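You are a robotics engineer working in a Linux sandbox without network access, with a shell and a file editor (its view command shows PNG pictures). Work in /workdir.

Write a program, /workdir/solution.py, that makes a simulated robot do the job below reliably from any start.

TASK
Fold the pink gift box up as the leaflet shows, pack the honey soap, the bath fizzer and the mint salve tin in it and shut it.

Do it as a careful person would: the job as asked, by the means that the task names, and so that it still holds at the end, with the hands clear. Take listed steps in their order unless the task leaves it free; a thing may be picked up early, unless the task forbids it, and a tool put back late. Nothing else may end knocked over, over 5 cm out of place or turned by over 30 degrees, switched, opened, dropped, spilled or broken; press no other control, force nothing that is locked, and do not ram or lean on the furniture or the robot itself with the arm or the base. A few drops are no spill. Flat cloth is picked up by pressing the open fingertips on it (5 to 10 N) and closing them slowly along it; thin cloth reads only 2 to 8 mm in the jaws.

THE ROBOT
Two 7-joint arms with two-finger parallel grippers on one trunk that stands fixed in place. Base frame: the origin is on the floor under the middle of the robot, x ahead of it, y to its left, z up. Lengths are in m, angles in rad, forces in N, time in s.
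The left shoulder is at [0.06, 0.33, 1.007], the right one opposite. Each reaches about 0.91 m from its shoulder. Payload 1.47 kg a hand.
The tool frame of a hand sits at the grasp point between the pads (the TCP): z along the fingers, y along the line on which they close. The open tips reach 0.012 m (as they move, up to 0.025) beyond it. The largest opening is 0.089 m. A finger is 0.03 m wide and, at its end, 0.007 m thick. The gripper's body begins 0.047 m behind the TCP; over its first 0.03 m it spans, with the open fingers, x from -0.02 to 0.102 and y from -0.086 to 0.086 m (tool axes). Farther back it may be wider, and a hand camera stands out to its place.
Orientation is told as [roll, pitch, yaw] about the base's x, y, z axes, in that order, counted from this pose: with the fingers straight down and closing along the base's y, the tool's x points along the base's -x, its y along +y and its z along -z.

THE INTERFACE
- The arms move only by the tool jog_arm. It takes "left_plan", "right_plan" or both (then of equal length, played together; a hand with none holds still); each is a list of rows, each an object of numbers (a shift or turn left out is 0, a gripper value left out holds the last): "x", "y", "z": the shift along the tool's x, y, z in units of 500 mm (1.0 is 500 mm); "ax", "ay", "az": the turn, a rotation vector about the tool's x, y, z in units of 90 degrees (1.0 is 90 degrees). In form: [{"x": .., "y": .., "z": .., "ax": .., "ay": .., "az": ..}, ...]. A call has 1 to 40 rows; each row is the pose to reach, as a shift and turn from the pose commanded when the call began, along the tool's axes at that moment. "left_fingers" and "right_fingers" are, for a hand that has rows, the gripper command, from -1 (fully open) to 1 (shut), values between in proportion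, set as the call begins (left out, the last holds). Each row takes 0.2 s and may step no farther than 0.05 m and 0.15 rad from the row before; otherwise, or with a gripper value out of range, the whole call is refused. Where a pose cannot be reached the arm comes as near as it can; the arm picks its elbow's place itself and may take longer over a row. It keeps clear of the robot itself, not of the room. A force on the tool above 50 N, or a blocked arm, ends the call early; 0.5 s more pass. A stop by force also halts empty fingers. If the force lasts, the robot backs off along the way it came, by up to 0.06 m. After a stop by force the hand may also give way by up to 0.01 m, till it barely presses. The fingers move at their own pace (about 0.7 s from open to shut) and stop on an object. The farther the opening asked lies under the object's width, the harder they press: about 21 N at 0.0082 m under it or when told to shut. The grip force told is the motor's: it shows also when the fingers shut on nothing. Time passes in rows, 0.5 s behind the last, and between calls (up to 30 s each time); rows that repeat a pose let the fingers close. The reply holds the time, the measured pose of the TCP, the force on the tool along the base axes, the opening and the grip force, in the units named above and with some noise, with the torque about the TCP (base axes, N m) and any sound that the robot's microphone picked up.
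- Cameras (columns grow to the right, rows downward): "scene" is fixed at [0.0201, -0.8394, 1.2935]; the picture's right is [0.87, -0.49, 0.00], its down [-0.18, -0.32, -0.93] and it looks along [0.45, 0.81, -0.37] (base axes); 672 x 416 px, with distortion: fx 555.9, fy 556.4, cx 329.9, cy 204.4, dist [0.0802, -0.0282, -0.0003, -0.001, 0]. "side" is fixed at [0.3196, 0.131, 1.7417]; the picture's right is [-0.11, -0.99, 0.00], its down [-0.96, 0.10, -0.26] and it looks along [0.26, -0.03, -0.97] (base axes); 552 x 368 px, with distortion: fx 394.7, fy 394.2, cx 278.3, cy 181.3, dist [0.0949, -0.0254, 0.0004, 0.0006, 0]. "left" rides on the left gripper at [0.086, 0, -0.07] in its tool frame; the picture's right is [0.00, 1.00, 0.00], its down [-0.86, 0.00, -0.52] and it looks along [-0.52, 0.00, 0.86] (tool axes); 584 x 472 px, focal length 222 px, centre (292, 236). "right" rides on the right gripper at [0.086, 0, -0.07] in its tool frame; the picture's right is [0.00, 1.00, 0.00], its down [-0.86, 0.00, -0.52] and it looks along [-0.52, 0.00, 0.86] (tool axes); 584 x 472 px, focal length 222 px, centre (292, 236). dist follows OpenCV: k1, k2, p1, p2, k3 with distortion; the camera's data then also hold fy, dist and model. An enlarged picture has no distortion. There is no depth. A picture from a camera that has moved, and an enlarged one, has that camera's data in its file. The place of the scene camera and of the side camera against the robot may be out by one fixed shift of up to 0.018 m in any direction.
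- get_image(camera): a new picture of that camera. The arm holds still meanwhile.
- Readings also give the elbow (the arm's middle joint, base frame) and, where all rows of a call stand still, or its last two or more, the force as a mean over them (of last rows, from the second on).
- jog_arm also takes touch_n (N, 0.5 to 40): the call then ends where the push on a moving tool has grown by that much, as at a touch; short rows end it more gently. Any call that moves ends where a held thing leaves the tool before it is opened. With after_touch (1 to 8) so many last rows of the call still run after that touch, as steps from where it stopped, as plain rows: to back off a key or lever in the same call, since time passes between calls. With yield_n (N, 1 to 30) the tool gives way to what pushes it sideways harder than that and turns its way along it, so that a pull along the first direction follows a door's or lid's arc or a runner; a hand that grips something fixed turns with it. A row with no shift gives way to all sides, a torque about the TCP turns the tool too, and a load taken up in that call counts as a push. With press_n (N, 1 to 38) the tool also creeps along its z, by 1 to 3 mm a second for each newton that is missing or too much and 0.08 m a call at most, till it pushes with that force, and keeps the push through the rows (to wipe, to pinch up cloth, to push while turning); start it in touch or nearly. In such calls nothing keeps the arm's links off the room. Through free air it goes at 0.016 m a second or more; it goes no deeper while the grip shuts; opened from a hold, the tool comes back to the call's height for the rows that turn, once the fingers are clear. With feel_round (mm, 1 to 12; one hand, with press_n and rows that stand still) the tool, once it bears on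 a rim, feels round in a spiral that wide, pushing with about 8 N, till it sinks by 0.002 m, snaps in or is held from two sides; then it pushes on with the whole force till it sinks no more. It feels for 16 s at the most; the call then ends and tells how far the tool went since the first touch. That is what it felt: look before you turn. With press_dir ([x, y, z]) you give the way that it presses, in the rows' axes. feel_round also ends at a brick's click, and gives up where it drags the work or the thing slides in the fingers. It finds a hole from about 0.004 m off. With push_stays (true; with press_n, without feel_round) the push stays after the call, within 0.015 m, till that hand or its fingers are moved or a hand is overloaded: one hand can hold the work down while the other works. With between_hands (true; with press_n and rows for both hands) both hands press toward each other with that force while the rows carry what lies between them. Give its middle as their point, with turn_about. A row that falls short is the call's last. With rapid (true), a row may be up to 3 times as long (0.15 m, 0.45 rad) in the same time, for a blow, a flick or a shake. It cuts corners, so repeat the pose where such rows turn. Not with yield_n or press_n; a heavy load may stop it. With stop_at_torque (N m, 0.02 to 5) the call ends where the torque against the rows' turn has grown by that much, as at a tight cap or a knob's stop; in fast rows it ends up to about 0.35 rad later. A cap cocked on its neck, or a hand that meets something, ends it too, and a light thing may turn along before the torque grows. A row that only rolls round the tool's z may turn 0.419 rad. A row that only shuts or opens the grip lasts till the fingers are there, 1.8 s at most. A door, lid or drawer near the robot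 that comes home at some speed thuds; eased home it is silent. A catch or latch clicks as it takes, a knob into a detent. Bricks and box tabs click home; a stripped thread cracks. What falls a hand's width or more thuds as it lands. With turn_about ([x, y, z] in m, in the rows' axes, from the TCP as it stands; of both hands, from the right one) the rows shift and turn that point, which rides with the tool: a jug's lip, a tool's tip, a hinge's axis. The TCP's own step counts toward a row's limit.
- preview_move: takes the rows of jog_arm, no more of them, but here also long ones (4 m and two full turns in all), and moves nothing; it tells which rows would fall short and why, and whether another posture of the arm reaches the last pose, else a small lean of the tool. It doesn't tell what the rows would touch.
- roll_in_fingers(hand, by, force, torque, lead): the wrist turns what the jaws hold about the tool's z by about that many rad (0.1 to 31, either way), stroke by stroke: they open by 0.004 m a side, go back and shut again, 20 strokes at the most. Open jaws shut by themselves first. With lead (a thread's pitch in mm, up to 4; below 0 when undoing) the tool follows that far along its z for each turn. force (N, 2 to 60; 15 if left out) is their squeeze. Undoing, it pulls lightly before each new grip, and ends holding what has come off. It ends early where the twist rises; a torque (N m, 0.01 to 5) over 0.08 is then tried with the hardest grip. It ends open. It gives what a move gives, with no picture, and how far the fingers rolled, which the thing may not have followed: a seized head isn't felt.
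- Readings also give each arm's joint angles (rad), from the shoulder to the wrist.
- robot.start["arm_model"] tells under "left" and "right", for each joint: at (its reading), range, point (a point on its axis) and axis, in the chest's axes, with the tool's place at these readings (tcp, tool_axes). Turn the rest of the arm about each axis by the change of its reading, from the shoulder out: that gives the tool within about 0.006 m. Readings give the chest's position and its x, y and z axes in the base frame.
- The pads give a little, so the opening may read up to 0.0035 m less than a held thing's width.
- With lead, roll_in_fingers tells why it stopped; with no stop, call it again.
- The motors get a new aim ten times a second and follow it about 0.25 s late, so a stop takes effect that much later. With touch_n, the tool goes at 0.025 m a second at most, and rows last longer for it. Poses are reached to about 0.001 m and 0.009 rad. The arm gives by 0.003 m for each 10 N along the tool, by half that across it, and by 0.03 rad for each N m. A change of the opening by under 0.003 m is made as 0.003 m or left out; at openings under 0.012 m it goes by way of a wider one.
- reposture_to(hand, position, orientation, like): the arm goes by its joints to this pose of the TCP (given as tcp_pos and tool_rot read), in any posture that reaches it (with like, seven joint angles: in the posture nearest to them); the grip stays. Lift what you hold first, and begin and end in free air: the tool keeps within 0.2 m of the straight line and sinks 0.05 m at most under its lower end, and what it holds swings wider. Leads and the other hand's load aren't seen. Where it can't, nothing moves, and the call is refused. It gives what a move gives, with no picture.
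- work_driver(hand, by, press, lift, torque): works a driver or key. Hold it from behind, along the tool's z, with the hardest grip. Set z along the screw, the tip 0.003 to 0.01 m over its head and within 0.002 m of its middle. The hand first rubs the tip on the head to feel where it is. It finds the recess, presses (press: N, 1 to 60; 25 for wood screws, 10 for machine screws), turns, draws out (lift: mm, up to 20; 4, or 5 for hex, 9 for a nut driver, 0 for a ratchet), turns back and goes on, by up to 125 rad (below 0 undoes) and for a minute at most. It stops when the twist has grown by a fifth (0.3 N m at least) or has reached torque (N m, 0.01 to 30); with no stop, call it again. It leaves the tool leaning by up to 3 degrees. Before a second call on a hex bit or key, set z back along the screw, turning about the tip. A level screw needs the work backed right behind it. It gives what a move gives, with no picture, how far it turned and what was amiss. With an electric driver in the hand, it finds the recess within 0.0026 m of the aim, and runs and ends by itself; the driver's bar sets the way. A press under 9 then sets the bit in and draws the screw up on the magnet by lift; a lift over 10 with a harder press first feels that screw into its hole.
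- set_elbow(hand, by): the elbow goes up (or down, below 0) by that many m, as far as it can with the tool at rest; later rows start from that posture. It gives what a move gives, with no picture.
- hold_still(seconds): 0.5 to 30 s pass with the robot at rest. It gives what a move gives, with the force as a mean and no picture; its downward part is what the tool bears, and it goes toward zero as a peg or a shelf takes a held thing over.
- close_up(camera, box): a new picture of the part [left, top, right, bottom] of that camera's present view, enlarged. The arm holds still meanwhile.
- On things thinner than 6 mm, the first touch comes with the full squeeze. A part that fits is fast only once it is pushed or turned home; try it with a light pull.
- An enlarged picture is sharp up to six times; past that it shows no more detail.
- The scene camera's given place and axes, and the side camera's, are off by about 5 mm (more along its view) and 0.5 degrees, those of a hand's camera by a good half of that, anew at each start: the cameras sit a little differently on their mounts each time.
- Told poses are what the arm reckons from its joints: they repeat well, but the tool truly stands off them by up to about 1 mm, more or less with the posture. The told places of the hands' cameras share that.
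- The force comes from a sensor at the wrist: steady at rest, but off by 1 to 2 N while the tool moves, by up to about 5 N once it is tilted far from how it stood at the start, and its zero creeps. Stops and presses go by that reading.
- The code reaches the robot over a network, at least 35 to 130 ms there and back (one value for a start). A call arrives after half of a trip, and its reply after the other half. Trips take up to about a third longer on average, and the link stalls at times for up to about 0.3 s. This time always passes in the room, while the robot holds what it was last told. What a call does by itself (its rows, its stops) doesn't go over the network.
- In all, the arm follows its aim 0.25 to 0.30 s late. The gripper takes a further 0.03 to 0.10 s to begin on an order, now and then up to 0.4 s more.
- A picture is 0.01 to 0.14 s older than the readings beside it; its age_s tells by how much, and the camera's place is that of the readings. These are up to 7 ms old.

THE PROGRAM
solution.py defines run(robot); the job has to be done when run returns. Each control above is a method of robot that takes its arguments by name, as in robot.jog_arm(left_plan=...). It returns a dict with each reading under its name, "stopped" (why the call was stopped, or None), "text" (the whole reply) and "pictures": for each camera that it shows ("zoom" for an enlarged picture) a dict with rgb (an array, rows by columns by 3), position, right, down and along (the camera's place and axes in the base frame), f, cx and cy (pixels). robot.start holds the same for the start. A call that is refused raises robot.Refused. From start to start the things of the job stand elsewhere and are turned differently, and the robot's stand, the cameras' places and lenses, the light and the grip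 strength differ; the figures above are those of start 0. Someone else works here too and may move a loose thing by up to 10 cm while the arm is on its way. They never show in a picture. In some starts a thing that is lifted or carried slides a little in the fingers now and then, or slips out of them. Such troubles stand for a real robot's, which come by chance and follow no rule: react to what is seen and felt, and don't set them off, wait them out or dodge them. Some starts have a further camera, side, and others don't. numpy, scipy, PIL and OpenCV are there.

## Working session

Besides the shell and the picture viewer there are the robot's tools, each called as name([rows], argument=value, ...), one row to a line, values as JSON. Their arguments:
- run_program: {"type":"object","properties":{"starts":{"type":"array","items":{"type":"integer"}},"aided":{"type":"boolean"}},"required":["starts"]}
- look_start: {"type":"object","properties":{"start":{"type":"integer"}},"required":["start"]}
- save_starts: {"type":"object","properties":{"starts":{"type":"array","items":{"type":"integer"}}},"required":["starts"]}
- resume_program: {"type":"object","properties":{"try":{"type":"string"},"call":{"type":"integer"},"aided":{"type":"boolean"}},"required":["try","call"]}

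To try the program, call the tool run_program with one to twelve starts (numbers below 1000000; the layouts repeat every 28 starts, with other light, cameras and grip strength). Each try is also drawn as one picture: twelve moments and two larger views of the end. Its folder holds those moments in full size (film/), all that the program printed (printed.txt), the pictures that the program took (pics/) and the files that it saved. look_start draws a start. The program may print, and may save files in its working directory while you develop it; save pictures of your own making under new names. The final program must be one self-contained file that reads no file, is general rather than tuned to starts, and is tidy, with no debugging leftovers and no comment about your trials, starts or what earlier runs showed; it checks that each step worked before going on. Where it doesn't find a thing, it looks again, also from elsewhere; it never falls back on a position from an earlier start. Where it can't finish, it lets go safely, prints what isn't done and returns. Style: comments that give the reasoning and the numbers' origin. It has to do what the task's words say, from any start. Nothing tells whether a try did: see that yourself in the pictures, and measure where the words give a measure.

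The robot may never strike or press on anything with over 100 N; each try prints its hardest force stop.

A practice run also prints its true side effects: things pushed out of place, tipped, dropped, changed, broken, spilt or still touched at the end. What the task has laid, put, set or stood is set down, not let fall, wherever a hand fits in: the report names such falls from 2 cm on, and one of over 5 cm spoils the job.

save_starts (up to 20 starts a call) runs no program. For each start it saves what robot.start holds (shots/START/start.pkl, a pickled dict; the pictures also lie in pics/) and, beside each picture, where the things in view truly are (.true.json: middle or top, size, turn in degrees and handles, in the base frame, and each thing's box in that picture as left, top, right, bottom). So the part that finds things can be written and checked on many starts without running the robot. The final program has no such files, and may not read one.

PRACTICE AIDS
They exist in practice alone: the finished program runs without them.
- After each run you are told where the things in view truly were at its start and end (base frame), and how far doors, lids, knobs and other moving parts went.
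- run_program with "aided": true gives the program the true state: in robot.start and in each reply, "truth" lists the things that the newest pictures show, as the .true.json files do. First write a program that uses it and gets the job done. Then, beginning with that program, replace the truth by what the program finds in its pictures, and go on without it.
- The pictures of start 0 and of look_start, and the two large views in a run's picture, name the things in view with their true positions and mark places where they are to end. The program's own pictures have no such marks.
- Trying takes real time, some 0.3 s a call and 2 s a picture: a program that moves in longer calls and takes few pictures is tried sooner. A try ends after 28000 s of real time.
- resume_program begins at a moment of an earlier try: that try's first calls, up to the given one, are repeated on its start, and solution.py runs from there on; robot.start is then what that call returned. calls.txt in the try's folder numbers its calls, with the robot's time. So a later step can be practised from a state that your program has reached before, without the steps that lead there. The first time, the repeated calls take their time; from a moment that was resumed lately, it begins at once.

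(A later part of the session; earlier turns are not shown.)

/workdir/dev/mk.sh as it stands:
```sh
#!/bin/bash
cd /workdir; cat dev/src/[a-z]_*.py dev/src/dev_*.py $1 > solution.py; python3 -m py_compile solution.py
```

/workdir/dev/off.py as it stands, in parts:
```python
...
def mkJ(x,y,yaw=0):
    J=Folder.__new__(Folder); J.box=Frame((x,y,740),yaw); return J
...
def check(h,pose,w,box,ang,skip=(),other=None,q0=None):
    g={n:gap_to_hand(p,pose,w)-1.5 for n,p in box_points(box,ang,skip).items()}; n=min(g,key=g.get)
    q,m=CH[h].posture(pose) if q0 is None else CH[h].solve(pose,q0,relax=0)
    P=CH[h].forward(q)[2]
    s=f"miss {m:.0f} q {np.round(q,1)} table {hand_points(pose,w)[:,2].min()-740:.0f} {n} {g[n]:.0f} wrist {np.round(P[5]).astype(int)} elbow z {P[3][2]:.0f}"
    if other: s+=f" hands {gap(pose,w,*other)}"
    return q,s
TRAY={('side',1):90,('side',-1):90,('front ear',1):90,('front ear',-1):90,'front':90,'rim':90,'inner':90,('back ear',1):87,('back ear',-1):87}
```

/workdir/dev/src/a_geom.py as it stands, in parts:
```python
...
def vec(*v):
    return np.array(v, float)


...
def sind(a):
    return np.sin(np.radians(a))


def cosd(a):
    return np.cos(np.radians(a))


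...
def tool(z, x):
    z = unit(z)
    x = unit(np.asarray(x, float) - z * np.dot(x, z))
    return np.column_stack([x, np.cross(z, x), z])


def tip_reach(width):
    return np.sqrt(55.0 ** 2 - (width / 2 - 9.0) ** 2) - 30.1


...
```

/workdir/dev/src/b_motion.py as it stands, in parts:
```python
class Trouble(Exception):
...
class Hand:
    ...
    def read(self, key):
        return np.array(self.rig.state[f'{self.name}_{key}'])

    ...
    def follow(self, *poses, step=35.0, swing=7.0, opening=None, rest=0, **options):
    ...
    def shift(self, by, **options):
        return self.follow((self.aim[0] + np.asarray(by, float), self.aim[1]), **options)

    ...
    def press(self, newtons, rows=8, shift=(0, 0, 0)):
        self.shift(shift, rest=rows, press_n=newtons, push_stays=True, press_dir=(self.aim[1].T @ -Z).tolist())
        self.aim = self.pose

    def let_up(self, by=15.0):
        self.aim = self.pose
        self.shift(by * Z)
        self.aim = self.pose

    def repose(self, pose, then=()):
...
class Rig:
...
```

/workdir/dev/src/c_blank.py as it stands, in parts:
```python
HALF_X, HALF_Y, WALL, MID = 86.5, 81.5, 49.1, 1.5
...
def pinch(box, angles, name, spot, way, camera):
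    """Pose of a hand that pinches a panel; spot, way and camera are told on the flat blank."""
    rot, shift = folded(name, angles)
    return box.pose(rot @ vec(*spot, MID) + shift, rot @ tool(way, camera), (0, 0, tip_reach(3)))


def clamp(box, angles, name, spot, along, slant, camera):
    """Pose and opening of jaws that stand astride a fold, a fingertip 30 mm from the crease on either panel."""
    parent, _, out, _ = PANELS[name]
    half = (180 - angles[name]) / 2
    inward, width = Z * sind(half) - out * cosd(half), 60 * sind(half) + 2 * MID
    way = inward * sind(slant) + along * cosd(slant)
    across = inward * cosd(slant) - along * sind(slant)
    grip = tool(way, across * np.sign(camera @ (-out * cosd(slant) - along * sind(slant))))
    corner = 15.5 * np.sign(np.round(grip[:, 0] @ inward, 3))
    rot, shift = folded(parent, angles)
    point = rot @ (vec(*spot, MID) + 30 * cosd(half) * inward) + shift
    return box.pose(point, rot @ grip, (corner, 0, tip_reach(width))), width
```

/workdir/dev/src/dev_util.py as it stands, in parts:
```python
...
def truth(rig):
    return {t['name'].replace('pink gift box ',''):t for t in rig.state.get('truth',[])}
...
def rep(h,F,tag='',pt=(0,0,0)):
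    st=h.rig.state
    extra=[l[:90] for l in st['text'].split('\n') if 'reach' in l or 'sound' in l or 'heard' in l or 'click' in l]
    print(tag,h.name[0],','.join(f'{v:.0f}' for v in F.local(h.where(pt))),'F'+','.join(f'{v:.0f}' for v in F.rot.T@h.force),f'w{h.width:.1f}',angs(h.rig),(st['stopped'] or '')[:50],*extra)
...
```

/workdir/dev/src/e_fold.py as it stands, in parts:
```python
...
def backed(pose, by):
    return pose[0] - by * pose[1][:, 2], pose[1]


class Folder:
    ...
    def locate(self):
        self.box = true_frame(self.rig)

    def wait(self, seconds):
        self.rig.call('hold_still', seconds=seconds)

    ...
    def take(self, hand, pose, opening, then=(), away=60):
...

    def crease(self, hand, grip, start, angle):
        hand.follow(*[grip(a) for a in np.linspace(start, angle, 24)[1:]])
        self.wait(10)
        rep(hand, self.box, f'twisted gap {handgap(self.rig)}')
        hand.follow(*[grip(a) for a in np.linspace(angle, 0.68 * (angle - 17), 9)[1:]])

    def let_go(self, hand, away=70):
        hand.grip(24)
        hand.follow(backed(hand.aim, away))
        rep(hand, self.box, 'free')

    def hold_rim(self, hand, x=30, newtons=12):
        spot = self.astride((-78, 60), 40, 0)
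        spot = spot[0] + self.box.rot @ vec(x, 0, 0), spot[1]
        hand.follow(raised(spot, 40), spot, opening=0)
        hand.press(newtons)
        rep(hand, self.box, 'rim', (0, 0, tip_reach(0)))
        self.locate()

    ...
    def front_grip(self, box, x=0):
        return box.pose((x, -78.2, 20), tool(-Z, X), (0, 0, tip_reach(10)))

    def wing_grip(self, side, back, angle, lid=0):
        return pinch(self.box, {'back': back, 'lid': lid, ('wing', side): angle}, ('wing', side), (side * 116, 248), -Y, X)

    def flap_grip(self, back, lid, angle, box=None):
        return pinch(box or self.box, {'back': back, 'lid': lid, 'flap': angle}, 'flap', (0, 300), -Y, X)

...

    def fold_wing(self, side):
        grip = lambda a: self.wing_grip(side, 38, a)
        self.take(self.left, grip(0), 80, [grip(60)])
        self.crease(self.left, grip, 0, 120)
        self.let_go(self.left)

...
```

```bash
cd /workdir && python3 - <<'E'
import re
s=open('dev/src/e_fold.py').read()
i=s.index('    def fold_wing(self, side):')
s=s[:i]+'''    def lid_rest(self):
        T = truth(self.rig)
        return getattr(self, 'back_rest', 38.5)

    def squeeze(self, jaws, back, lifted, angle):
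        L = self.left
        pose = jaws(back - 1, 70)[0]
        L.follow(backed(pose, 65), opening=89)
        L.follow(pose, jaws(lifted, 70)[0], step=15)
        rep(L, self.box, 'astride')
        for a in (70, 88, 106, 124, 142, angle):
            pose, width = jaws(lifted, a)
            L.follow(pose, opening=width, step=4, swing=3)
            rep(L, self.box, f'squeeze {a} g{L.read("grasp_force"):.0f}')
        self.wait(10)
        for a in (135, 110):
            pose, width = jaws(lifted, a)
            L.follow(pose, opening=width + 6)
        pose = jaws(back - 1, 100)[0]
        L.follow(pose, opening=80)
        L.follow(backed(pose, 65))
        rep(L, self.box, 'free')

    def fold_wing(self, side):
        L, back = self.left, self.lid_rest()
        grip = lambda a: self.wing_grip(side, back, a)
        self.take(L, grip(0), 80, [grip(60)])
        self.crease(L, grip, 0, 120, 4)
        self.let_go(L)
        self.squeeze(lambda b, a: clamp(self.box, {'back': b, ('wing', side): a}, ('wing', side), (side * 82.3, 250), -Y, 28, X), back, back + 6, 156)

    def fold_flap(self):
        L, back = self.left, self.lid_rest()
        self.take(L, self.flap_grip(back, 0, 0), 80)
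        L.follow(*[self.flap_grip(b, 0, 0) for b in (32, 26, 20)], step=15)
        self.crease(L, lambda a: self.flap_grip(20, 0, a), 0, 122, 4)
        L.follow(*[self.flap_grip(b, 0, 68) for b in (26, 32, 36)], step=15)
        self.let_go(L)
        self.squeeze(lambda b, a: clamp(self.box, {'back': b, 'flap': a}, 'flap', (0, 284), -X, 90, X), back, back + 10, 166)

    def shut_lid(self):
        L, R = self.left, self.right
        tip = (0, 0, tip_reach(0))
        rot = tool(-Y * sind(40) - Z * cosd(40), X)
        at = lambda y, z: self.box.pose((0, y, z), rot, tip)
        swing = lambda a, r: at(HALF_Y + r * cosd(a), MID + r * sind(a))
        over = lambda a, d: at(HALF_Y + d * cosd(a) + 6 * sind(a), MID + WALL + d * sind(a) - 6 * cosd(a))
        L.repose(at(300, 170))
        L.follow(at(295, 90), opening=0)
        L.follow(*[swing(a, np.interp(a, (65, 88), (178, 150))) for a in range(20, 89, 4)], step=12)
        rep(L, self.box, 'upright', tip)
        for a in (105, 120, 135, 145):
            L.follow(over(a, np.interp(a, (90, 170), (98, 110))), step=6)
            rep(L, self.box, f'over {a}', tip)
        R.let_up(3)
        R.shift(self.box.rot @ vec(0, -70, 40))
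        rep(L, self.box, 'alone', tip)
        for a in (153, 159, 164, 169, 174, 178):
            L.follow(over(a, 110), step=4)
            rep(L, self.box, f'over {a}', tip)
        for n in (6, 14):
            L.press(n)
            rep(L, self.box, f'press {n}', tip)
        self.wait(10)
        for h in (5, 15, 100):
            L.let_up(h)
            rep(L, self.box, 'up', tip)
        self.wait(10)
        rep(L, self.box, 'later', tip)
'''
s=s.replace('''    def crease(self, hand, grip, start, angle):
        hand.follow(*[grip(a) for a in np.linspace(start, angle, 24)[1:]])
        self.wait(10)''','''    def crease(self, hand, grip, start, angle, seconds=10):
        hand.follow(*[grip(a) for a in np.linspace(start, angle, 24)[1:]])
        self.wait(seconds)''')
open('dev/src/e_fold.py','w').write(s)
E
cat > dev/e9.py <<'E'
def run(robot):
    rig=Rig(robot); L,R=rig.left,rig.right; J=Folder(rig); R.opening=0
    rep(L,J.box,'start')
    J.fold_wing(-1); J.fold_wing(1)
    J.fold_flap()
    R.grip(30); R.shift(60*Z); J.locate(); rep(R,J.box,'off')
    J.hold_rim(R,0)
    J.shut_lid()
E
dev/mk.sh dev/e9.py
```

```text
(no output)
```

resume_program(try="036_start8", call=201, aided=true)

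```text
start 8: the program crashed; ended at 563 s after 45 calls; force stops 0; side effects: gift box front is still touched; gift box inner is still touched; picture: runs/038_start8/film.png
truly, at the start (base frame, m): pink gift box middle [0.537, 0.123, 0.741], turned 12.0 degrees; honey soap middle [0.546, -0.166, 0.75], turned -160.0 degrees; pink gift box inside top [0.537, 0.124, 0.743], turned 12.0 degrees; bath fizzer middle [0.775, -0.144, 0.75], turned -23.0 degrees; mint salve tin middle [0.762, -0.037, 0.749], turned -95.0 degrees; pink gift box left side middle [0.428, 0.1, 0.741], turned to 0.0 degrees (shut 90.0, open 0.0); pink gift box left back ear middle [0.407, 0.203, 0.741], turned to 0.0 degrees (shut 90.0, open 0.0); pink gift box left front ear middle [0.45, -0.005, 0.741], turned to -0.0 degrees (shut 90.0, open 0.0); pink gift box back wall middle [0.515, 0.227, 0.741], turned to -0.0 degrees (shut 90.0, open 0.0); pink gift box left lid wing middle [0.395, 0.308, 0.741], turned to 0.0 degrees (shut 90.0, open 0.0); pink gift box inner wall middle [0.57, -0.036, 0.741], turned to 0.0 degrees (shut 90.0, open 0.0); pink gift box wall top middle [0.564, -0.009, 0.741], turned to -0.0 degrees (shut 90.0, open 0.0); pink gift box front wall middle [0.559, 0.019, 0.741], turned to -0.0 degrees (shut 90.0, open 0.0); pink gift box lid middle [0.495, 0.325, 0.741], turned to 0.0 degrees (shut 90.0, open 0.0); pink gift box right side middle [0.646, 0.145, 0.741], turned to 0.0 degrees (shut 90.0, open 0.0); pink gift box right back ear middle [0.624, 0.249, 0.741], turned to 0.0 degrees (shut 90.0, open 0.0)
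truly, at the end (base frame, m): pink gift box middle [0.516, 0.1, 0.742], turned 2.0 degrees; honey soap middle [0.546, -0.166, 0.75], turned -160.0 degrees; pink gift box inside top [0.516, 0.102, 0.743], turned 2.0 degrees; bath fizzer middle [0.775, -0.144, 0.75], turned -23.0 degrees; mint salve tin middle [0.762, -0.037, 0.749], turned -95.0 degrees; pink gift box wall top middle [0.518, 0.022, 0.791], turned to 87.4 degrees (shut 90.0, open 0.0); pink gift box inner wall middle [0.518, 0.025, 0.767], turned to 93.2 degrees (shut 90.0, open 0.0); pink gift box front wall middle [0.518, 0.019, 0.766], turned to 89.7 degrees (shut 90.0, open 0.0); pink gift box right front ear middle [0.576, 0.024, 0.766], turned to 89.6 degrees (shut 90.0, open 0.0); pink gift box left front ear middle [0.461, 0.021, 0.767], turned to 89.6 degrees (shut 90.0, open 0.0); pink gift box right lid wing middle [0.599, 0.278, 0.832], turned to 73.7 degrees (shut 90.0, open 0.0); pink gift box lid flap middle [0.509, 0.364, 0.869], turned to -9.3 degrees (shut 90.0, open 0.0); pink gift box right side middle [0.603, 0.103, 0.766], turned to 89.7 degrees (shut 90.0, open 0.0); pink gift box left side middle [0.429, 0.098, 0.766], turned to 89.3 degrees (shut 90.0, open 0.0); pink gift box lid middle [0.511, 0.284, 0.815], turned to -0.3 degrees (shut 90.0, open 0.0); pink gift box right back ear middle [0.573, 0.182, 0.766], turned to 86.8 degrees (shut 90.0, open 0.0)
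truly, parts that move: pink gift box left side turns from 90 (shut) to 0 (open) degrees: 0 at the start, 0 to 89.6 on the way, 89.3 at the end; pink gift box left back ear turns from 90 (shut) to 0 (open) degrees: 0 at the start, -10.1 to 146.4 on the way, 87.1 at the end; pink gift box left front ear turns from 90 (shut) to 0 (open) degrees: -0 at the start, -0 to 90 on the way, 89.6 at the end; pink gift box back wall turns from 90 (shut) to 0 (open) degrees: -0 at the start, -1.9 to 39 on the way, 36.9 at the end; pink gift box left lid wing turns from 90 (shut) to 0 (open) degrees: 0 at the start, -0.1 to 139.5 on the way, 83 at the end; pink gift box inner wall turns from 90 (shut) to 0 (open) degrees: 0 at the start, 0 to 93.6 on the way, 93.2 at the end; pink gift box wall top turns from 90 (shut) to 0 (open) degrees: -0 at the start, -0 to 87.5 on the way, 87.4 at the end; pink gift box front wall turns from 90 (shut) to 0 (open) degrees: -0 at the start, -0 to 90.5 on the way, 89.7 at the end
start l -0,208,328 F1,-0,1 w23.9 RS=90 LS=89 RFE=90 LFE=90 RBE=87 LBE=87 FW=90 WT=87 IW=93 BW=37 box=[520, 100, 742],0,0 
pinch l -116,231,120 F1,-0,2 w2.9  box=[519, 100, 742],0,0 
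twisted gap 211 l -66,213,143 F1,-1,1 w3.1 LID=1 FL=-22 LW=119 
free l -94,266,189 F1,-0,2 w23.9 LID=-0 FL=-10 LW=68 box=[520, 100, 742],0,0 
astride l -86,214,124 F0,1,2 w88.9  
squeeze 70 g0 l -86,215,125 F1,1,2 w51.5  
squeeze 88 g1 l -85,213,127 F-1,0,2 w46.0 LID=1 LW=76 box=[521, 100, 742],-1,0 
squeeze 106 g1 l -83,212,129 F-1,0,2 w39.3 LW=90 box=[522, 100, 742],-1,0 
squeeze 124 g0 l -82,212,130 F-2,1,2 w31.7 LW=101 box=[523, 99, 742],-2,0 
squeeze 142 g1 l -80,213,130 F-2,2,2 w23.1 LW=117 
squeeze 156 g4 l -79,212,130 F-2,1,2 w14.8 LW=140 
free l -107,283,131 F0,0,2 w80.3 LW=83 box=[520, 100, 742],0,0 
pinch l 116,231,120 F1,-0,2 w2.9  
twisted gap 211 l 66,213,143 F2,0,2 w3.1 FL=-13 RW=120 
free l 94,266,189 F1,0,2 w23.9 LID=-0 FL=-10 RW=68 
astride l 86,215,124 F1,0,2 w88.9  box=[519, 100, 742],0,0 
squeeze 70 g0 l 86,215,124 F1,0,2 w52.0  
squeeze 88 g0 l 85,213,127 F2,0,2 w46.0 RW=75 box=[518, 101, 742],1,0 
squeeze 106 g1 l 84,212,129 F3,1,2 w39.3 LID=1 RW=90 box=[517, 100, 742],1,0 
squeeze 124 g1 l 82,212,131 F4,2,3 w29.6 RW=104 box=[516, 100, 742],2,0 
ALARM stopped in row 3 (left hand): the held thing left the tool; the commanded pose is now the measured one
squeeze 142 g2 l 80,212,131 F3,1,3 w23.7 RW=111 box=[514, 100, 742],3,0 
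squeeze 156 g6 l 79,212,131 F4,1,2 w16.9 RW=127 
Traceback (most recent call last):
  File "solution.py", line 667, in run
    J.fold_wing(-1); J.fold_wing(1)
                     ~~~~~~~~~~~^^^
  File "solution.py", line 587, in fold_wing
    self.squeeze(lambda b, a: clamp(self.box, {'back': b, ('wing', side): a}, ('wing', side), (side * 82.3, 250), -Y, 28, X), back, back + 6, 156)
    ~~~~~~~~~~~~^^^^^^^^^^^^^^^^^^^^^^^^^^^^^^^^^^^^^^^^^^^^^^^^^^^^^^^^^^^^^^^^^^^^^^^^^^^^^^^^^^^^^^^^^^^^^^^^^^^^^^^^^^^^^^^^^^^^^^^^^^^^^^^^^^
  File "solution.py", line 578, in squeeze
    L.follow(backed(pose, 65))
    ~~~~~~~~^^^^^^^^^^^^^^^^^^
  File "solution.py", line 199, in follow
    raise Trouble(f'the {self.name} hand cannot reach')
<run_path>.Trouble: the left hand cannot reach
```

View /workdir/runs/038_start8/film.png

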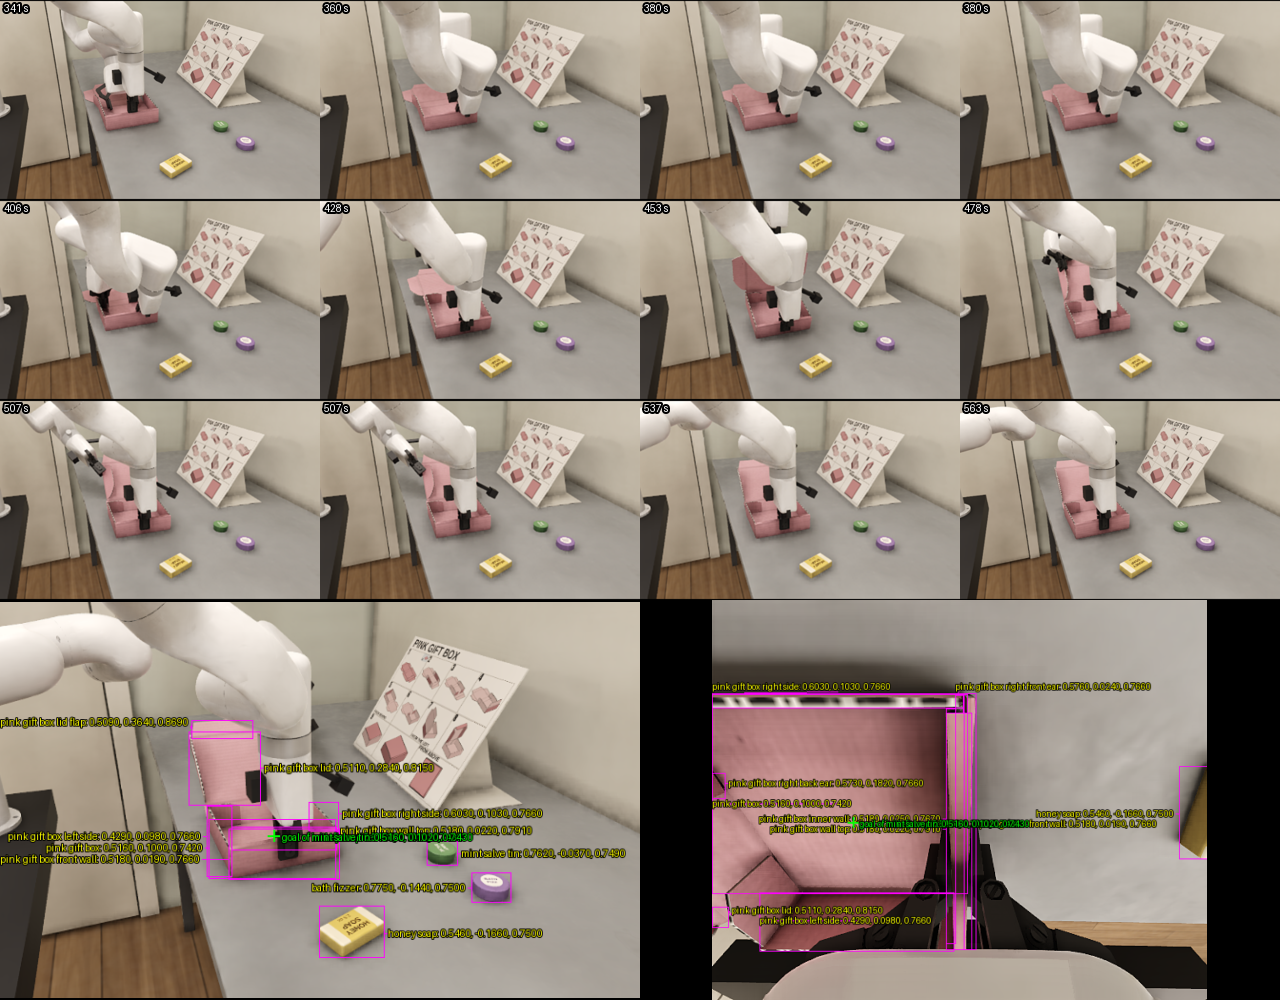

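```bash
cd /workdir && ls runs | tail -2 && tail -12 runs/038_start8/calls.txt | tr '\n' ';' && grep -n "def clamp" -A12 dev/src/c_blank.py | head -5
cat > dev/o1.py <<'E'
exec(open('/workdir/dev/off.py').read())
J=mkJ(520,100); R=(J.front_grip(J.box),10)
for side in (1,-1):
  for sl in (0,20,35):
    q=None
    for a in (60,0,120,130):
      ang={**TRAY,'back':38,('wing',side):a}
      way=-Y*cosd(sl)-side*X*sind(sl)
      p=pinch(J.box,ang,('wing',side),(side*(116-0.1*sl),246-0.2*sl),way,X)
      q,s=check('left',p,3,J.box,ang,skip=(('wing',side),),other=R,q0=q); print(side,sl,a,s)
E
python3 dev/o1.py
```

```text
037_start8
038_start8
235 540.3 s jog_arm;236 541.5 s jog_arm;237 542.7 s jog_arm;238 544.1 s jog_arm;239 545.9 s jog_arm;240 546.7 s jog_arm;241 548.4 s jog_arm;242 559.0 s hold_still;243 560.0 s jog_arm;244 561.0 s jog_arm;245 562.0 s jog_arm;246 563.1 s jog_arm;48:def clamp(box, angles, name, spot, along, slant, camera):
49-    """Pose and opening of jaws that stand astride a fold, a fingertip 30 mm from the crease on either panel."""
50-    parent, _, out, _ = PANELS[name]
51-    half = (180 - angles[name]) / 2
52-    inward, width = Z * sind(half) - out * cosd(half), 60 * sind(half) + 2 * MID
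1 0 60 miss 0 q [-0.4  0.6  0.1  1.7  0.8  1.3 -1.7] table 112 flap 15 wrist [ 560  478 1070] elbow z 1223 hands 218
1 0 0 miss 0 q [-0.3  0.7 -0.   1.5  0.9  1.4 -0.7] table 96 lid 17 wrist [ 579  494 1049] elbow z 1200 hands 243
1 0 120 miss 0 q [-0.5  0.5  0.2  1.8  0.8  1.3 -2.8] table 112 flap -2 wrist [ 527  477 1071] elbow z 1241 hands 210
1 0 130 miss 0 q [-0.5  0.5  0.2  1.8  0.8  1.3 -3. ] table 110 flap -2 wrist [ 523  478 1069] elbow z 1242 hands 212
1 20 60 miss 0 q [-0.2  0.6  0.1  1.5  0.5  1.4 -1.5] table 112 lid 16 wrist [ 596  424 1109] elbow z 1218 hands 211
1 20 0 miss 0 q [-0.3  1.1 -0.   0.9  0.7  1.8 -0.5] table 89 lid 16 wrist [ 664  504 1040] elbow z 1100 hands 244
1 20 120 miss 0 q [-0.3  0.3  0.2  2.1  0.8  0.9 -2.7] table 112 flap 2 wrist [ 480  399 1099] elbow z 1278 hands 177
1 20 130 miss 0 q [-0.4  0.2  0.2  2.1  0.9  0.8 -3. ] table 110 flap -2 wrist [ 466  403 1092] elbow z 1281 hands 186
1 35 60 miss 0 q [-0.1  0.7  0.   1.3  0.3  1.5 -1.3] table 113 lid 16 wrist [ 624  375 1127] elbow z 1204 hands 185
1 35 0 miss 46 q [-0.3  1.3  0.3  0.5  0.3  2.1 -0.3] table 82 lid 16 wrist [ 685  496 1019] elbow z 1035 hands 241
1 35 120 miss 0 q [-0.6  0.2  0.6  2.2  0.5  0.5 -2.4] table 113 lid 10 wrist [ 443  346 1094] elbow z 1289 hands 144
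1 35 130 miss 0 q [-0.7  0.1  0.7  2.3  0.8  0.4 -2.8] table 111 flap 4 wrist [ 426  343 1085] elbow z 1292 hands 153
-1 0 60 miss 0 q [-0.4  0.1 -0.1  2.4  0.8  1.3  0.1] table 99 flap 15 wrist [ 375  469 1081] elbow z 1297 hands 218
-1 0 0 miss 0 q [-0.4  0.1 -0.1  2.4  0.8  1.3 -1. ] table 96 flap 7 wrist [ 363  485 1060] elbow z 1294 hands 243
-1 0 120 miss 0 q [-0.3  0.1 -0.1  2.3  0.9  1.3  1.2] table 99 flap -2 wrist [ 407  470 1080] elbow z 1290 hands 210
-1 0 130 miss 0 q [-0.3  0.2 -0.1  2.3  0.9  1.3  1.4] table 104 flap -2 wrist [ 412  472 1077] elbow z 1288 hands 212
-1 20 60 miss 0 q [-0.1 -0.2 -0.1  2.6  0.8  0.9  0.3] table 112 lid 16 wrist [ 321  394 1104] elbow z 1304 hands 212
-1 20 0 miss 0 q [-0.1 -0.1 -0.4  2.7  1.1  1.  -1.2] table 89 lid 16 wrist [ 288  458 1047] elbow z 1304 hands 244
-1 20 120 miss 0 q [-0.2  0.1 -0.1  2.2  0.6  1.2  1.5] table 112 flap 2 wrist [ 438  414 1115] elbow z 1293 hands 205
-1 20 130 miss 0 q [-0.2  0.2 -0.1  2.1  0.6  1.3  1.6] table 110 flap -2 wrist [ 457  423 1109] elbow z 1286 hands 207
-1 35 60 miss 0 q [ 0.1 -0.4 -0.1  2.8  0.6  0.5  0.6] table 113 lid 16 wrist [ 281  340 1097] elbow z 1297 hands 207
-1 35 0 miss 0 q [ 0.7 -0.6 -1.2  2.9  1.2  0.5 -1.3] table 82 lid 16 wrist [ 237  427 1027] elbow z 1260 hands 241
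-1 35 120 miss 0 q [-0.2  0.1  0.1  2.1  0.3  1.2  1.7] table 113 lid 10 wrist [ 461  367 1130] elbow z 1291 hands 191
-1 35 130 miss 0 q [-0.2  0.2  0.1  2.   0.3  1.3  1.8] table 111 flap 4 wrist [ 491  380 1122] elbow z 1280 hands 198
```

```bash
cd /workdir
python3 - <<'E'
s=open('dev/src/c_blank.py').read()
s=s.replace("def clamp(box, angles, name, spot, along, slant, camera):","def clamp(box, angles, name, spot, along, slant, camera, deeper=0):")
s=s.replace("60 * sind(half) + 2 * MID","2 * 34 * sind(half) + 2 * MID").replace("+ 30 * cosd(half) * inward","+ (34 * cosd(half) + deeper) * inward")
open('dev/src/c_blank.py','w').write(s)
s=open('dev/src/e_fold.py').read()
s=s.replace("('wing', side), (side * 116, 248), -Y, X)","('wing', side), (side * 114, 242), -Y * cosd(20) - side * X * sind(20), -side * X)")
s=s.replace("(side * 82.3, 250), -Y, 28, X), back, back + 6, 156)","(side * 82.3, 250), -Y, 35, side * X, np.interp(a, (70, 124), (0, 9))), back, back + 6, 160)")
s=s.replace("self.crease(L, grip, 0, 120, 4)","self.crease(L, grip, 0, 122, 8)")
s=s.replace("for a in (70, 88, 106, 124, 142, angle):","for a in (70, 88, 106, 124, 138, 150, angle):")
s=s.replace("back, back + 10, 166)","back, back + 10, 165)")
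s=s.replace("""            rep(L, self.box, f'squeeze {a} g{L.read("grasp_force"):.0f}')""","""            if a in (106, 138, angle): rep(L, self.box, f'squeeze {a} g{L.read("grasp_force"):.0f}')""")
open('dev/src/e_fold.py','w').write(s)
s=open('dev/src/b_motion.py').read()
s=s.replace("""                raise Trouble(f'the {self.name} hand cannot reach')""","""                print('ALARM', reply['text'][:400], self.read('joint angles'))
                raise Trouble(f'the {self.name} hand cannot reach')""")
open('dev/src/b_motion.py','w').write(s)
E
cat > dev/o1.py <<'E'
exec(open('/workdir/dev/off.py').read())
J=mkJ(520,100); R=(J.front_grip(J.box),10)
for side in (1,-1):
    q=None
    for a in (60,0,122):
      ang={**TRAY,'back':38,('wing',side):a}
      q,s=check('left',J.wing_grip(side,38,a),3,J.box,ang,skip=(('wing',side),),other=R,q0=q); print(side,a,s)
    q=None
    for a in (70,124,160):
        ang={**TRAY,'back':44,('wing',side):a}
        p,w=clamp(J.box,ang,('wing',side),(side*82.3,250),-Y,35,side*X,np.interp(a,(70,124),(0,9)))
        q,s=check('left',p,w,J.box,ang,skip=('lid',('wing',side)),other=R,q0=q); print(' sq',side,a,round(w),s)
E
python3 dev/o1.py; dev/mk.sh dev/e9.py
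```

```text
1 60 miss 0 q [-0.2  0.6  0.   1.5  0.5  1.4  1.6] table 112 lid 16 wrist [ 596  424 1109] elbow z 1218 hands 212
1 0 miss 0 q [-0.3  1.1 -0.   0.9  0.7  1.9  2.6] table 89 lid 16 wrist [ 664  504 1040] elbow z 1100 hands 244
1 122 miss 0 q [-0.3  0.2  0.2  2.1  0.8  0.9  0.4] table 112 flap 0 wrist [ 477  400 1098] elbow z 1279 hands 205
 sq 1 70 59 miss 0 q [-0.4  1.1  0.2  1.1  0.8  1.9  0.4] table 34 flap 16 wrist [631 545 970] elbow z 1098 hands 213
 sq 1 124 35 miss 0 q [-0.4  1.1  0.2  0.9  0.6  2.   0. ] table 71 flap 4 wrist [ 660  510 1013] elbow z 1092 hands 202
 sq 1 160 15 miss 0 q [-0.3  1.1  0.2  0.9  0.5  2.  -0.2] table 95 flap 1 wrist [ 670  482 1041] elbow z 1100 hands 209
-1 60 miss 0 q [-0.1 -0.2 -0.1  2.6  0.8  0.9  0.3] table 112 lid 16 wrist [ 321  394 1104] elbow z 1304 hands 212
-1 0 miss 0 q [-0.1 -0.1 -0.4  2.7  1.1  1.  -1.2] table 89 lid 16 wrist [ 288  458 1047] elbow z 1304 hands 244
-1 122 miss 0 q [-0.2  0.1 -0.1  2.2  0.6  1.2  1.5] table 112 flap 0 wrist [ 442  416 1114] elbow z 1292 hands 205
 sq -1 70 59 miss 0 q [-0.6  0.3 -0.   2.5  1.3  1.5  0.8] table 34 flap 16 wrist [333 513 987] elbow z 1276 hands 213
 sq -1 124 35 miss 0 q [-0.5  0.  -0.   2.7  1.5  1.2  1.2] table 71 flap 4 wrist [ 307  457 1025] elbow z 1299 hands 202
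 sq -1 160 15 miss 0 q [-0.4 -0.1  0.1  2.7  1.6  1.   1.6] table 95 flap 1 wrist [ 301  420 1045] elbow z 1304 hands 209
```

```bash
cd /workdir && python3 - <<'E'
s=open('dev/src/e_fold.py').read()
s=s.replace("""        pose = jaws(back - 1, 70)[0]
        L.follow(backed(pose, 65), opening=89)""","""        pose = jaws(back + 2, 100)[0]
        L.follow(backed(pose, 65), opening=89)""")
s=s.replace("""        pose = jaws(back - 1, 100)[0]
        L.follow(pose, opening=80)""","""        pose = jaws(back + 2, 110)[0]
        L.follow(pose, opening=89)""")
s=s.replace("np.interp(a, (70, 124), (0, 9))), back, back + 6, 160)","np.interp(a, (100, 124), (0, 9))), back, back + 13, 160)")
s=s.replace("back, back + 10, 165)","back, back + 16, 165)")
open('dev/src/e_fold.py','w').write(s)
E
cat > dev/o1.py <<'E'
exec(open('/workdir/dev/off.py').read())
J=mkJ(520,100); R=(J.front_grip(J.box),10)
for side in (1,-1):
    for b,a,act,wa in ((40.5,100,37,69),(51.5,70,44,69),(40.5,110,37,96)):
        p,w=clamp(J.box,{'back':b,('wing',side):a},('wing',side),(side*82.3,250),-Y,35,side*X,np.interp(a,(100,124),(0,9)))
        q,s=check('left',p,89,J.box,{**TRAY,'back':act,('wing',side):wa},other=R); print(' sq',side,a,s)
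for b,a,act,wa in ((40.5,100,37,69),(54.5,70,47,69),(40.5,110,37,101)):
        p,w=clamp(J.box,{'back':b,'flap':a},'flap',(0,284),-X,90,X)
        q,s=check('left',p,89,J.box,{**TRAY,'back':act,'flap':wa,('wing',1):95,('wing',-1):95},other=R); print(' fl',a,s)
E
python3 dev/o1.py; dev/mk.sh dev/e9.py
```

```text
 sq 1 100 miss 0 q [-0.4  1.2  0.2  0.8  0.8  2.1  0.2] table 40 flap 8 wrist [655 544 969] elbow z 1060 hands 218
 sq 1 70 miss 0 q [-0.4  1.   0.1  1.2  0.8  1.8  0.4] table 59 lid -2 wrist [ 629  513 1013] elbow z 1135 hands 201
 sq 1 110 miss 0 q [-0.4  1.2  0.2  0.8  0.7  2.1  0.1] table 49 flap 4 wrist [658 536 980] elbow z 1064 hands 213
 sq -1 100 miss 0 q [-0.6  0.2 -0.   2.6  1.4  1.4  1. ] table 40 flap 8 wrist [314 502 988] elbow z 1282 hands 218
 sq -1 70 miss 0 q [-0.4  0.1 -0.1  2.6  1.3  1.3  0.9] table 59 lid -2 wrist [ 328  477 1026] elbow z 1294 hands 201
 sq -1 110 miss 0 q [-0.5  0.2 -0.   2.6  1.4  1.3  1.1] table 49 flap 4 wrist [311 491 997] elbow z 1287 hands 213
 fl 100 miss 0 q [-0.6  0.8  0.1  1.8  1.1  1.8 -1. ] table 47 lid 13 wrist [482 579 941] elbow z 1186 hands 244
 fl 70 miss 0 q [-0.5  0.6  0.1  1.9  1.1  1.8 -1. ] table 79 lid -2 wrist [480 548 969] elbow z 1210 hands 212
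 fl 110 miss 0 q [-0.6  0.7  0.1  1.9  1.1  1.7 -1. ] table 51 lid 16 wrist [481 571 961] elbow z 1199 hands 241
```

resume_program(try="036_start8", call=201, aided=true)

```text
start 8: the program crashed; ended at 517 s after 25 calls; force stops 0; side effects: gift box front is still touched; gift box inner is still touched; picture: runs/039_start8/film.png
truly, at the start (base frame, m): pink gift box middle [0.537, 0.123, 0.741], turned 12.0 degrees; honey soap middle [0.546, -0.166, 0.75], turned -160.0 degrees; pink gift box inside top [0.537, 0.124, 0.743], turned 12.0 degrees; bath fizzer middle [0.775, -0.144, 0.75], turned -23.0 degrees; mint salve tin middle [0.762, -0.037, 0.749], turned -95.0 degrees; pink gift box left side middle [0.428, 0.1, 0.741], turned to 0.0 degrees (shut 90.0, open 0.0); pink gift box left back ear middle [0.407, 0.203, 0.741], turned to 0.0 degrees (shut 90.0, open 0.0); pink gift box left front ear middle [0.45, -0.005, 0.741], turned to -0.0 degrees (shut 90.0, open 0.0); pink gift box back wall middle [0.515, 0.227, 0.741], turned to -0.0 degrees (shut 90.0, open 0.0); pink gift box left lid wing middle [0.395, 0.308, 0.741], turned to 0.0 degrees (shut 90.0, open 0.0); pink gift box inner wall middle [0.57, -0.036, 0.741], turned to 0.0 degrees (shut 90.0, open 0.0); pink gift box wall top middle [0.564, -0.009, 0.741], turned to -0.0 degrees (shut 90.0, open 0.0); pink gift box front wall middle [0.559, 0.019, 0.741], turned to -0.0 degrees (shut 90.0, open 0.0); pink gift box lid middle [0.495, 0.325, 0.741], turned to 0.0 degrees (shut 90.0, open 0.0); pink gift box right side middle [0.646, 0.145, 0.741], turned to 0.0 degrees (shut 90.0, open 0.0); pink gift box right back ear middle [0.624, 0.249, 0.741], turned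 to 0.0 degrees (shut 90.0, open 0.0)
truly, at the end (base frame, m): pink gift box middle [0.525, 0.098, 0.742], turned -2.0 degrees; honey soap middle [0.546, -0.166, 0.75], turned -160.0 degrees; pink gift box inside top [0.525, 0.1, 0.743], turned -2.0 degrees; bath fizzer middle [0.775, -0.144, 0.75], turned -23.0 degrees; mint salve tin middle [0.762, -0.037, 0.749], turned -95.0 degrees; pink gift box wall top middle [0.522, 0.02, 0.791], turned to 87.3 degrees (shut 90.0, open 0.0); pink gift box inner wall middle [0.522, 0.023, 0.767], turned to 93.2 degrees (shut 90.0, open 0.0); pink gift box front wall middle [0.522, 0.016, 0.767], turned to 89.6 degrees (shut 90.0, open 0.0); pink gift box right front ear middle [0.579, 0.018, 0.767], turned to 89.6 degrees (shut 90.0, open 0.0); pink gift box left lid wing middle [0.443, 0.294, 0.809], turned to 69.9 degrees (shut 90.0, open 0.0); pink gift box right side middle [0.611, 0.095, 0.766], turned to 89.7 degrees (shut 90.0, open 0.0); pink gift box left side middle [0.438, 0.101, 0.767], turned to 89.3 degrees (shut 90.0, open 0.0); pink gift box lid flap middle [0.535, 0.384, 0.829], turned to 0.1 degrees (shut 90.0, open 0.0); pink gift box lid middle [0.532, 0.294, 0.792], turned to -2.9 degrees (shut 90.0, open 0.0); pink gift box right back ear middle [0.587, 0.176, 0.766], turned to 86.7 degrees (shut 90.0, open 0.0); pink gift box left back ear middle [0.468, 0.18, 0.767], turned to 87.0 degrees (shut 90.0, open 0.0)
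truly, parts that move: pink gift box left side turns from 90 (shut) to 0 (open) degrees: 0 at the start, 0 to 89.3 on the way, 89.3 at the end; pink gift box left back ear turns from 90 (shut) to 0 (open) degrees: 0 at the start, 0 to 87.2 on the way, 87 at the end; pink gift box left front ear turns from 90 (shut) to 0 (open) degrees: -0 at the start, -0 to -0 on the way, -0 at the end; pink gift box back wall turns from 90 (shut) to 0 (open) degrees: -0 at the start, -0 to 36.9 on the way, 36.4 at the end; pink gift box left lid wing turns from 90 (shut) to 0 (open) degrees: 0 at the start, -0.1 to 121.2 on the way, 69.9 at the end; pink gift box inner wall turns from 90 (shut) to 0 (open) degrees: 0 at the start, 0 to 93.3 on the way, 93.2 at the end; pink gift box wall top turns from 90 (shut) to 0 (open) degrees: -0 at the start, -0 to 87.4 on the way, 87.3 at the end; pink gift box front wall turns from 90 (shut) to 0 (open) degrees: -0 at the start, -0 to 90.5 on the way, 89.6 at the end
start l -0,208,328 F1,-0,1 w23.9 RS=90 LS=89 RFE=90 RBE=87 LBE=87 FW=90 WT=87 IW=93 BW=37 box=[520, 100, 742],0,0 
pinch l -123,226,116 F1,-0,2 w2.9  box=[519, 100, 742],0,0 
twisted gap 204 l -61,204,142 F1,-1,1 w3.1 LID=2 LW=121 
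free l -102,239,204 F1,-0,0 w23.9 LID=-0 LW=71 box=[520, 100, 742],0,0 
astride l -84,202,141 F-5,11,11 w84.5  box=[528, 89, 742],-3,0 
ALARM stopped in row 3 (left hand): the held thing left the tool; the commanded pose is now the measured one
squeeze 106 g0 l -80,192,143 F-2,2,2 w43.7 LID=3 LW=88 box=[528, 97, 742],-4,0 
squeeze 138 g0 l -70,190,146 F-3,1,2 w28.9 LW=106 box=[529, 97, 742],-4,0 
squeeze 160 g0 l -67,192,144 F-3,1,2 w16.1 LID=2 LW=118 
free l -109,269,138 F1,0,1 w88.9 LID=-3 LW=70 box=[525, 98, 742],-2,0 
Traceback (most recent call last):
  File "solution.py", line 668, in run
    J.fold_wing(-1); J.fold_wing(1)
                     ~~~~~~~~~~~^^^
  File "solution.py", line 585, in fold_wing
    self.take(L, grip(0), 80, [grip(60)])
    ~~~~~~~~~^^^^^^^^^^^^^^^^^^^^^^^^^^^^
  File "solution.py", line 494, in take
    hand.repose(backed(pose, away), [pose, *then])
    ~~~~~~~~~~~^^^^^^^^^^^^^^^^^^^^^^^^^^^^^^^^^^^
  File "solution.py", line 234, in repose
    self.rig.call('reposture_to', hand=self.name, position=(pose[0] / 1000).tolist(),
    ~~~~~~~~~~~~~^^^^^^^^^^^^^^^^^^^^^^^^^^^^^^^^^^^^^^^^^^^^^^^^^^^^^^^^^^^^^^^^^^^^
  File "solution.py", line 249, in call
    reply = getattr(self.robot, control)(**arguments)
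Refused: it found no way there; nothing moved
```

```bash
cd /workdir && ls runs/039_start8/film; tail -26 runs/039_start8/calls.txt | tr '\n' ';'; python3 - <<'E'
import cv2,glob,numpy as np
f=sorted(glob.glob('/workdir/runs/039_start8/film/*.png'))[-6:]
ims=[cv2.resize(cv2.imread(x)[0:260,60:400],None,fx=1.6,fy=1.6,interpolation=cv2.INTER_CUBIC) for x in f]
for i,x in zip(ims,f): cv2.putText(i,x.split('/')[-1],(3,15),0,0.5,(255,0,0),1)
cv2.imwrite('dev/t.png',np.vstack([np.hstack(ims[:3]),np.hstack(ims[3:])]))
E
```

```text
00_460s.png
01_460s.png
02_485s.png
03_485s.png
04_485s.png
05_485s.png
06_513s.png
07_513s.png
08_513s.png
09_513s.png
10_517s.png
11_517s.png
200 459.8 s jog_arm;201 461.6 s jog_arm;202 463.4 s reposture_to;203 464.7 s jog_arm;204 466.1 s jog_arm;205 467.9 s jog_arm;206 473.1 s jog_arm;207 481.7 s hold_still;208 483.9 s jog_arm;209 485.1 s jog_arm;210 486.9 s jog_arm;211 490.1 s jog_arm;212 492.4 s jog_arm;213 494.1 s jog_arm;214 495.3 s jog_arm;215 497.1 s jog_arm;216 497.9 s jog_arm;217 499.1 s jog_arm;218 500.4 s jog_arm;219 501.6 s jog_arm;220 502.5 s jog_arm;221 513.1 s hold_still;222 514.1 s jog_arm;223 515.1 s jog_arm;224 516.1 s jog_arm;225 517.1 s jog_arm;
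```

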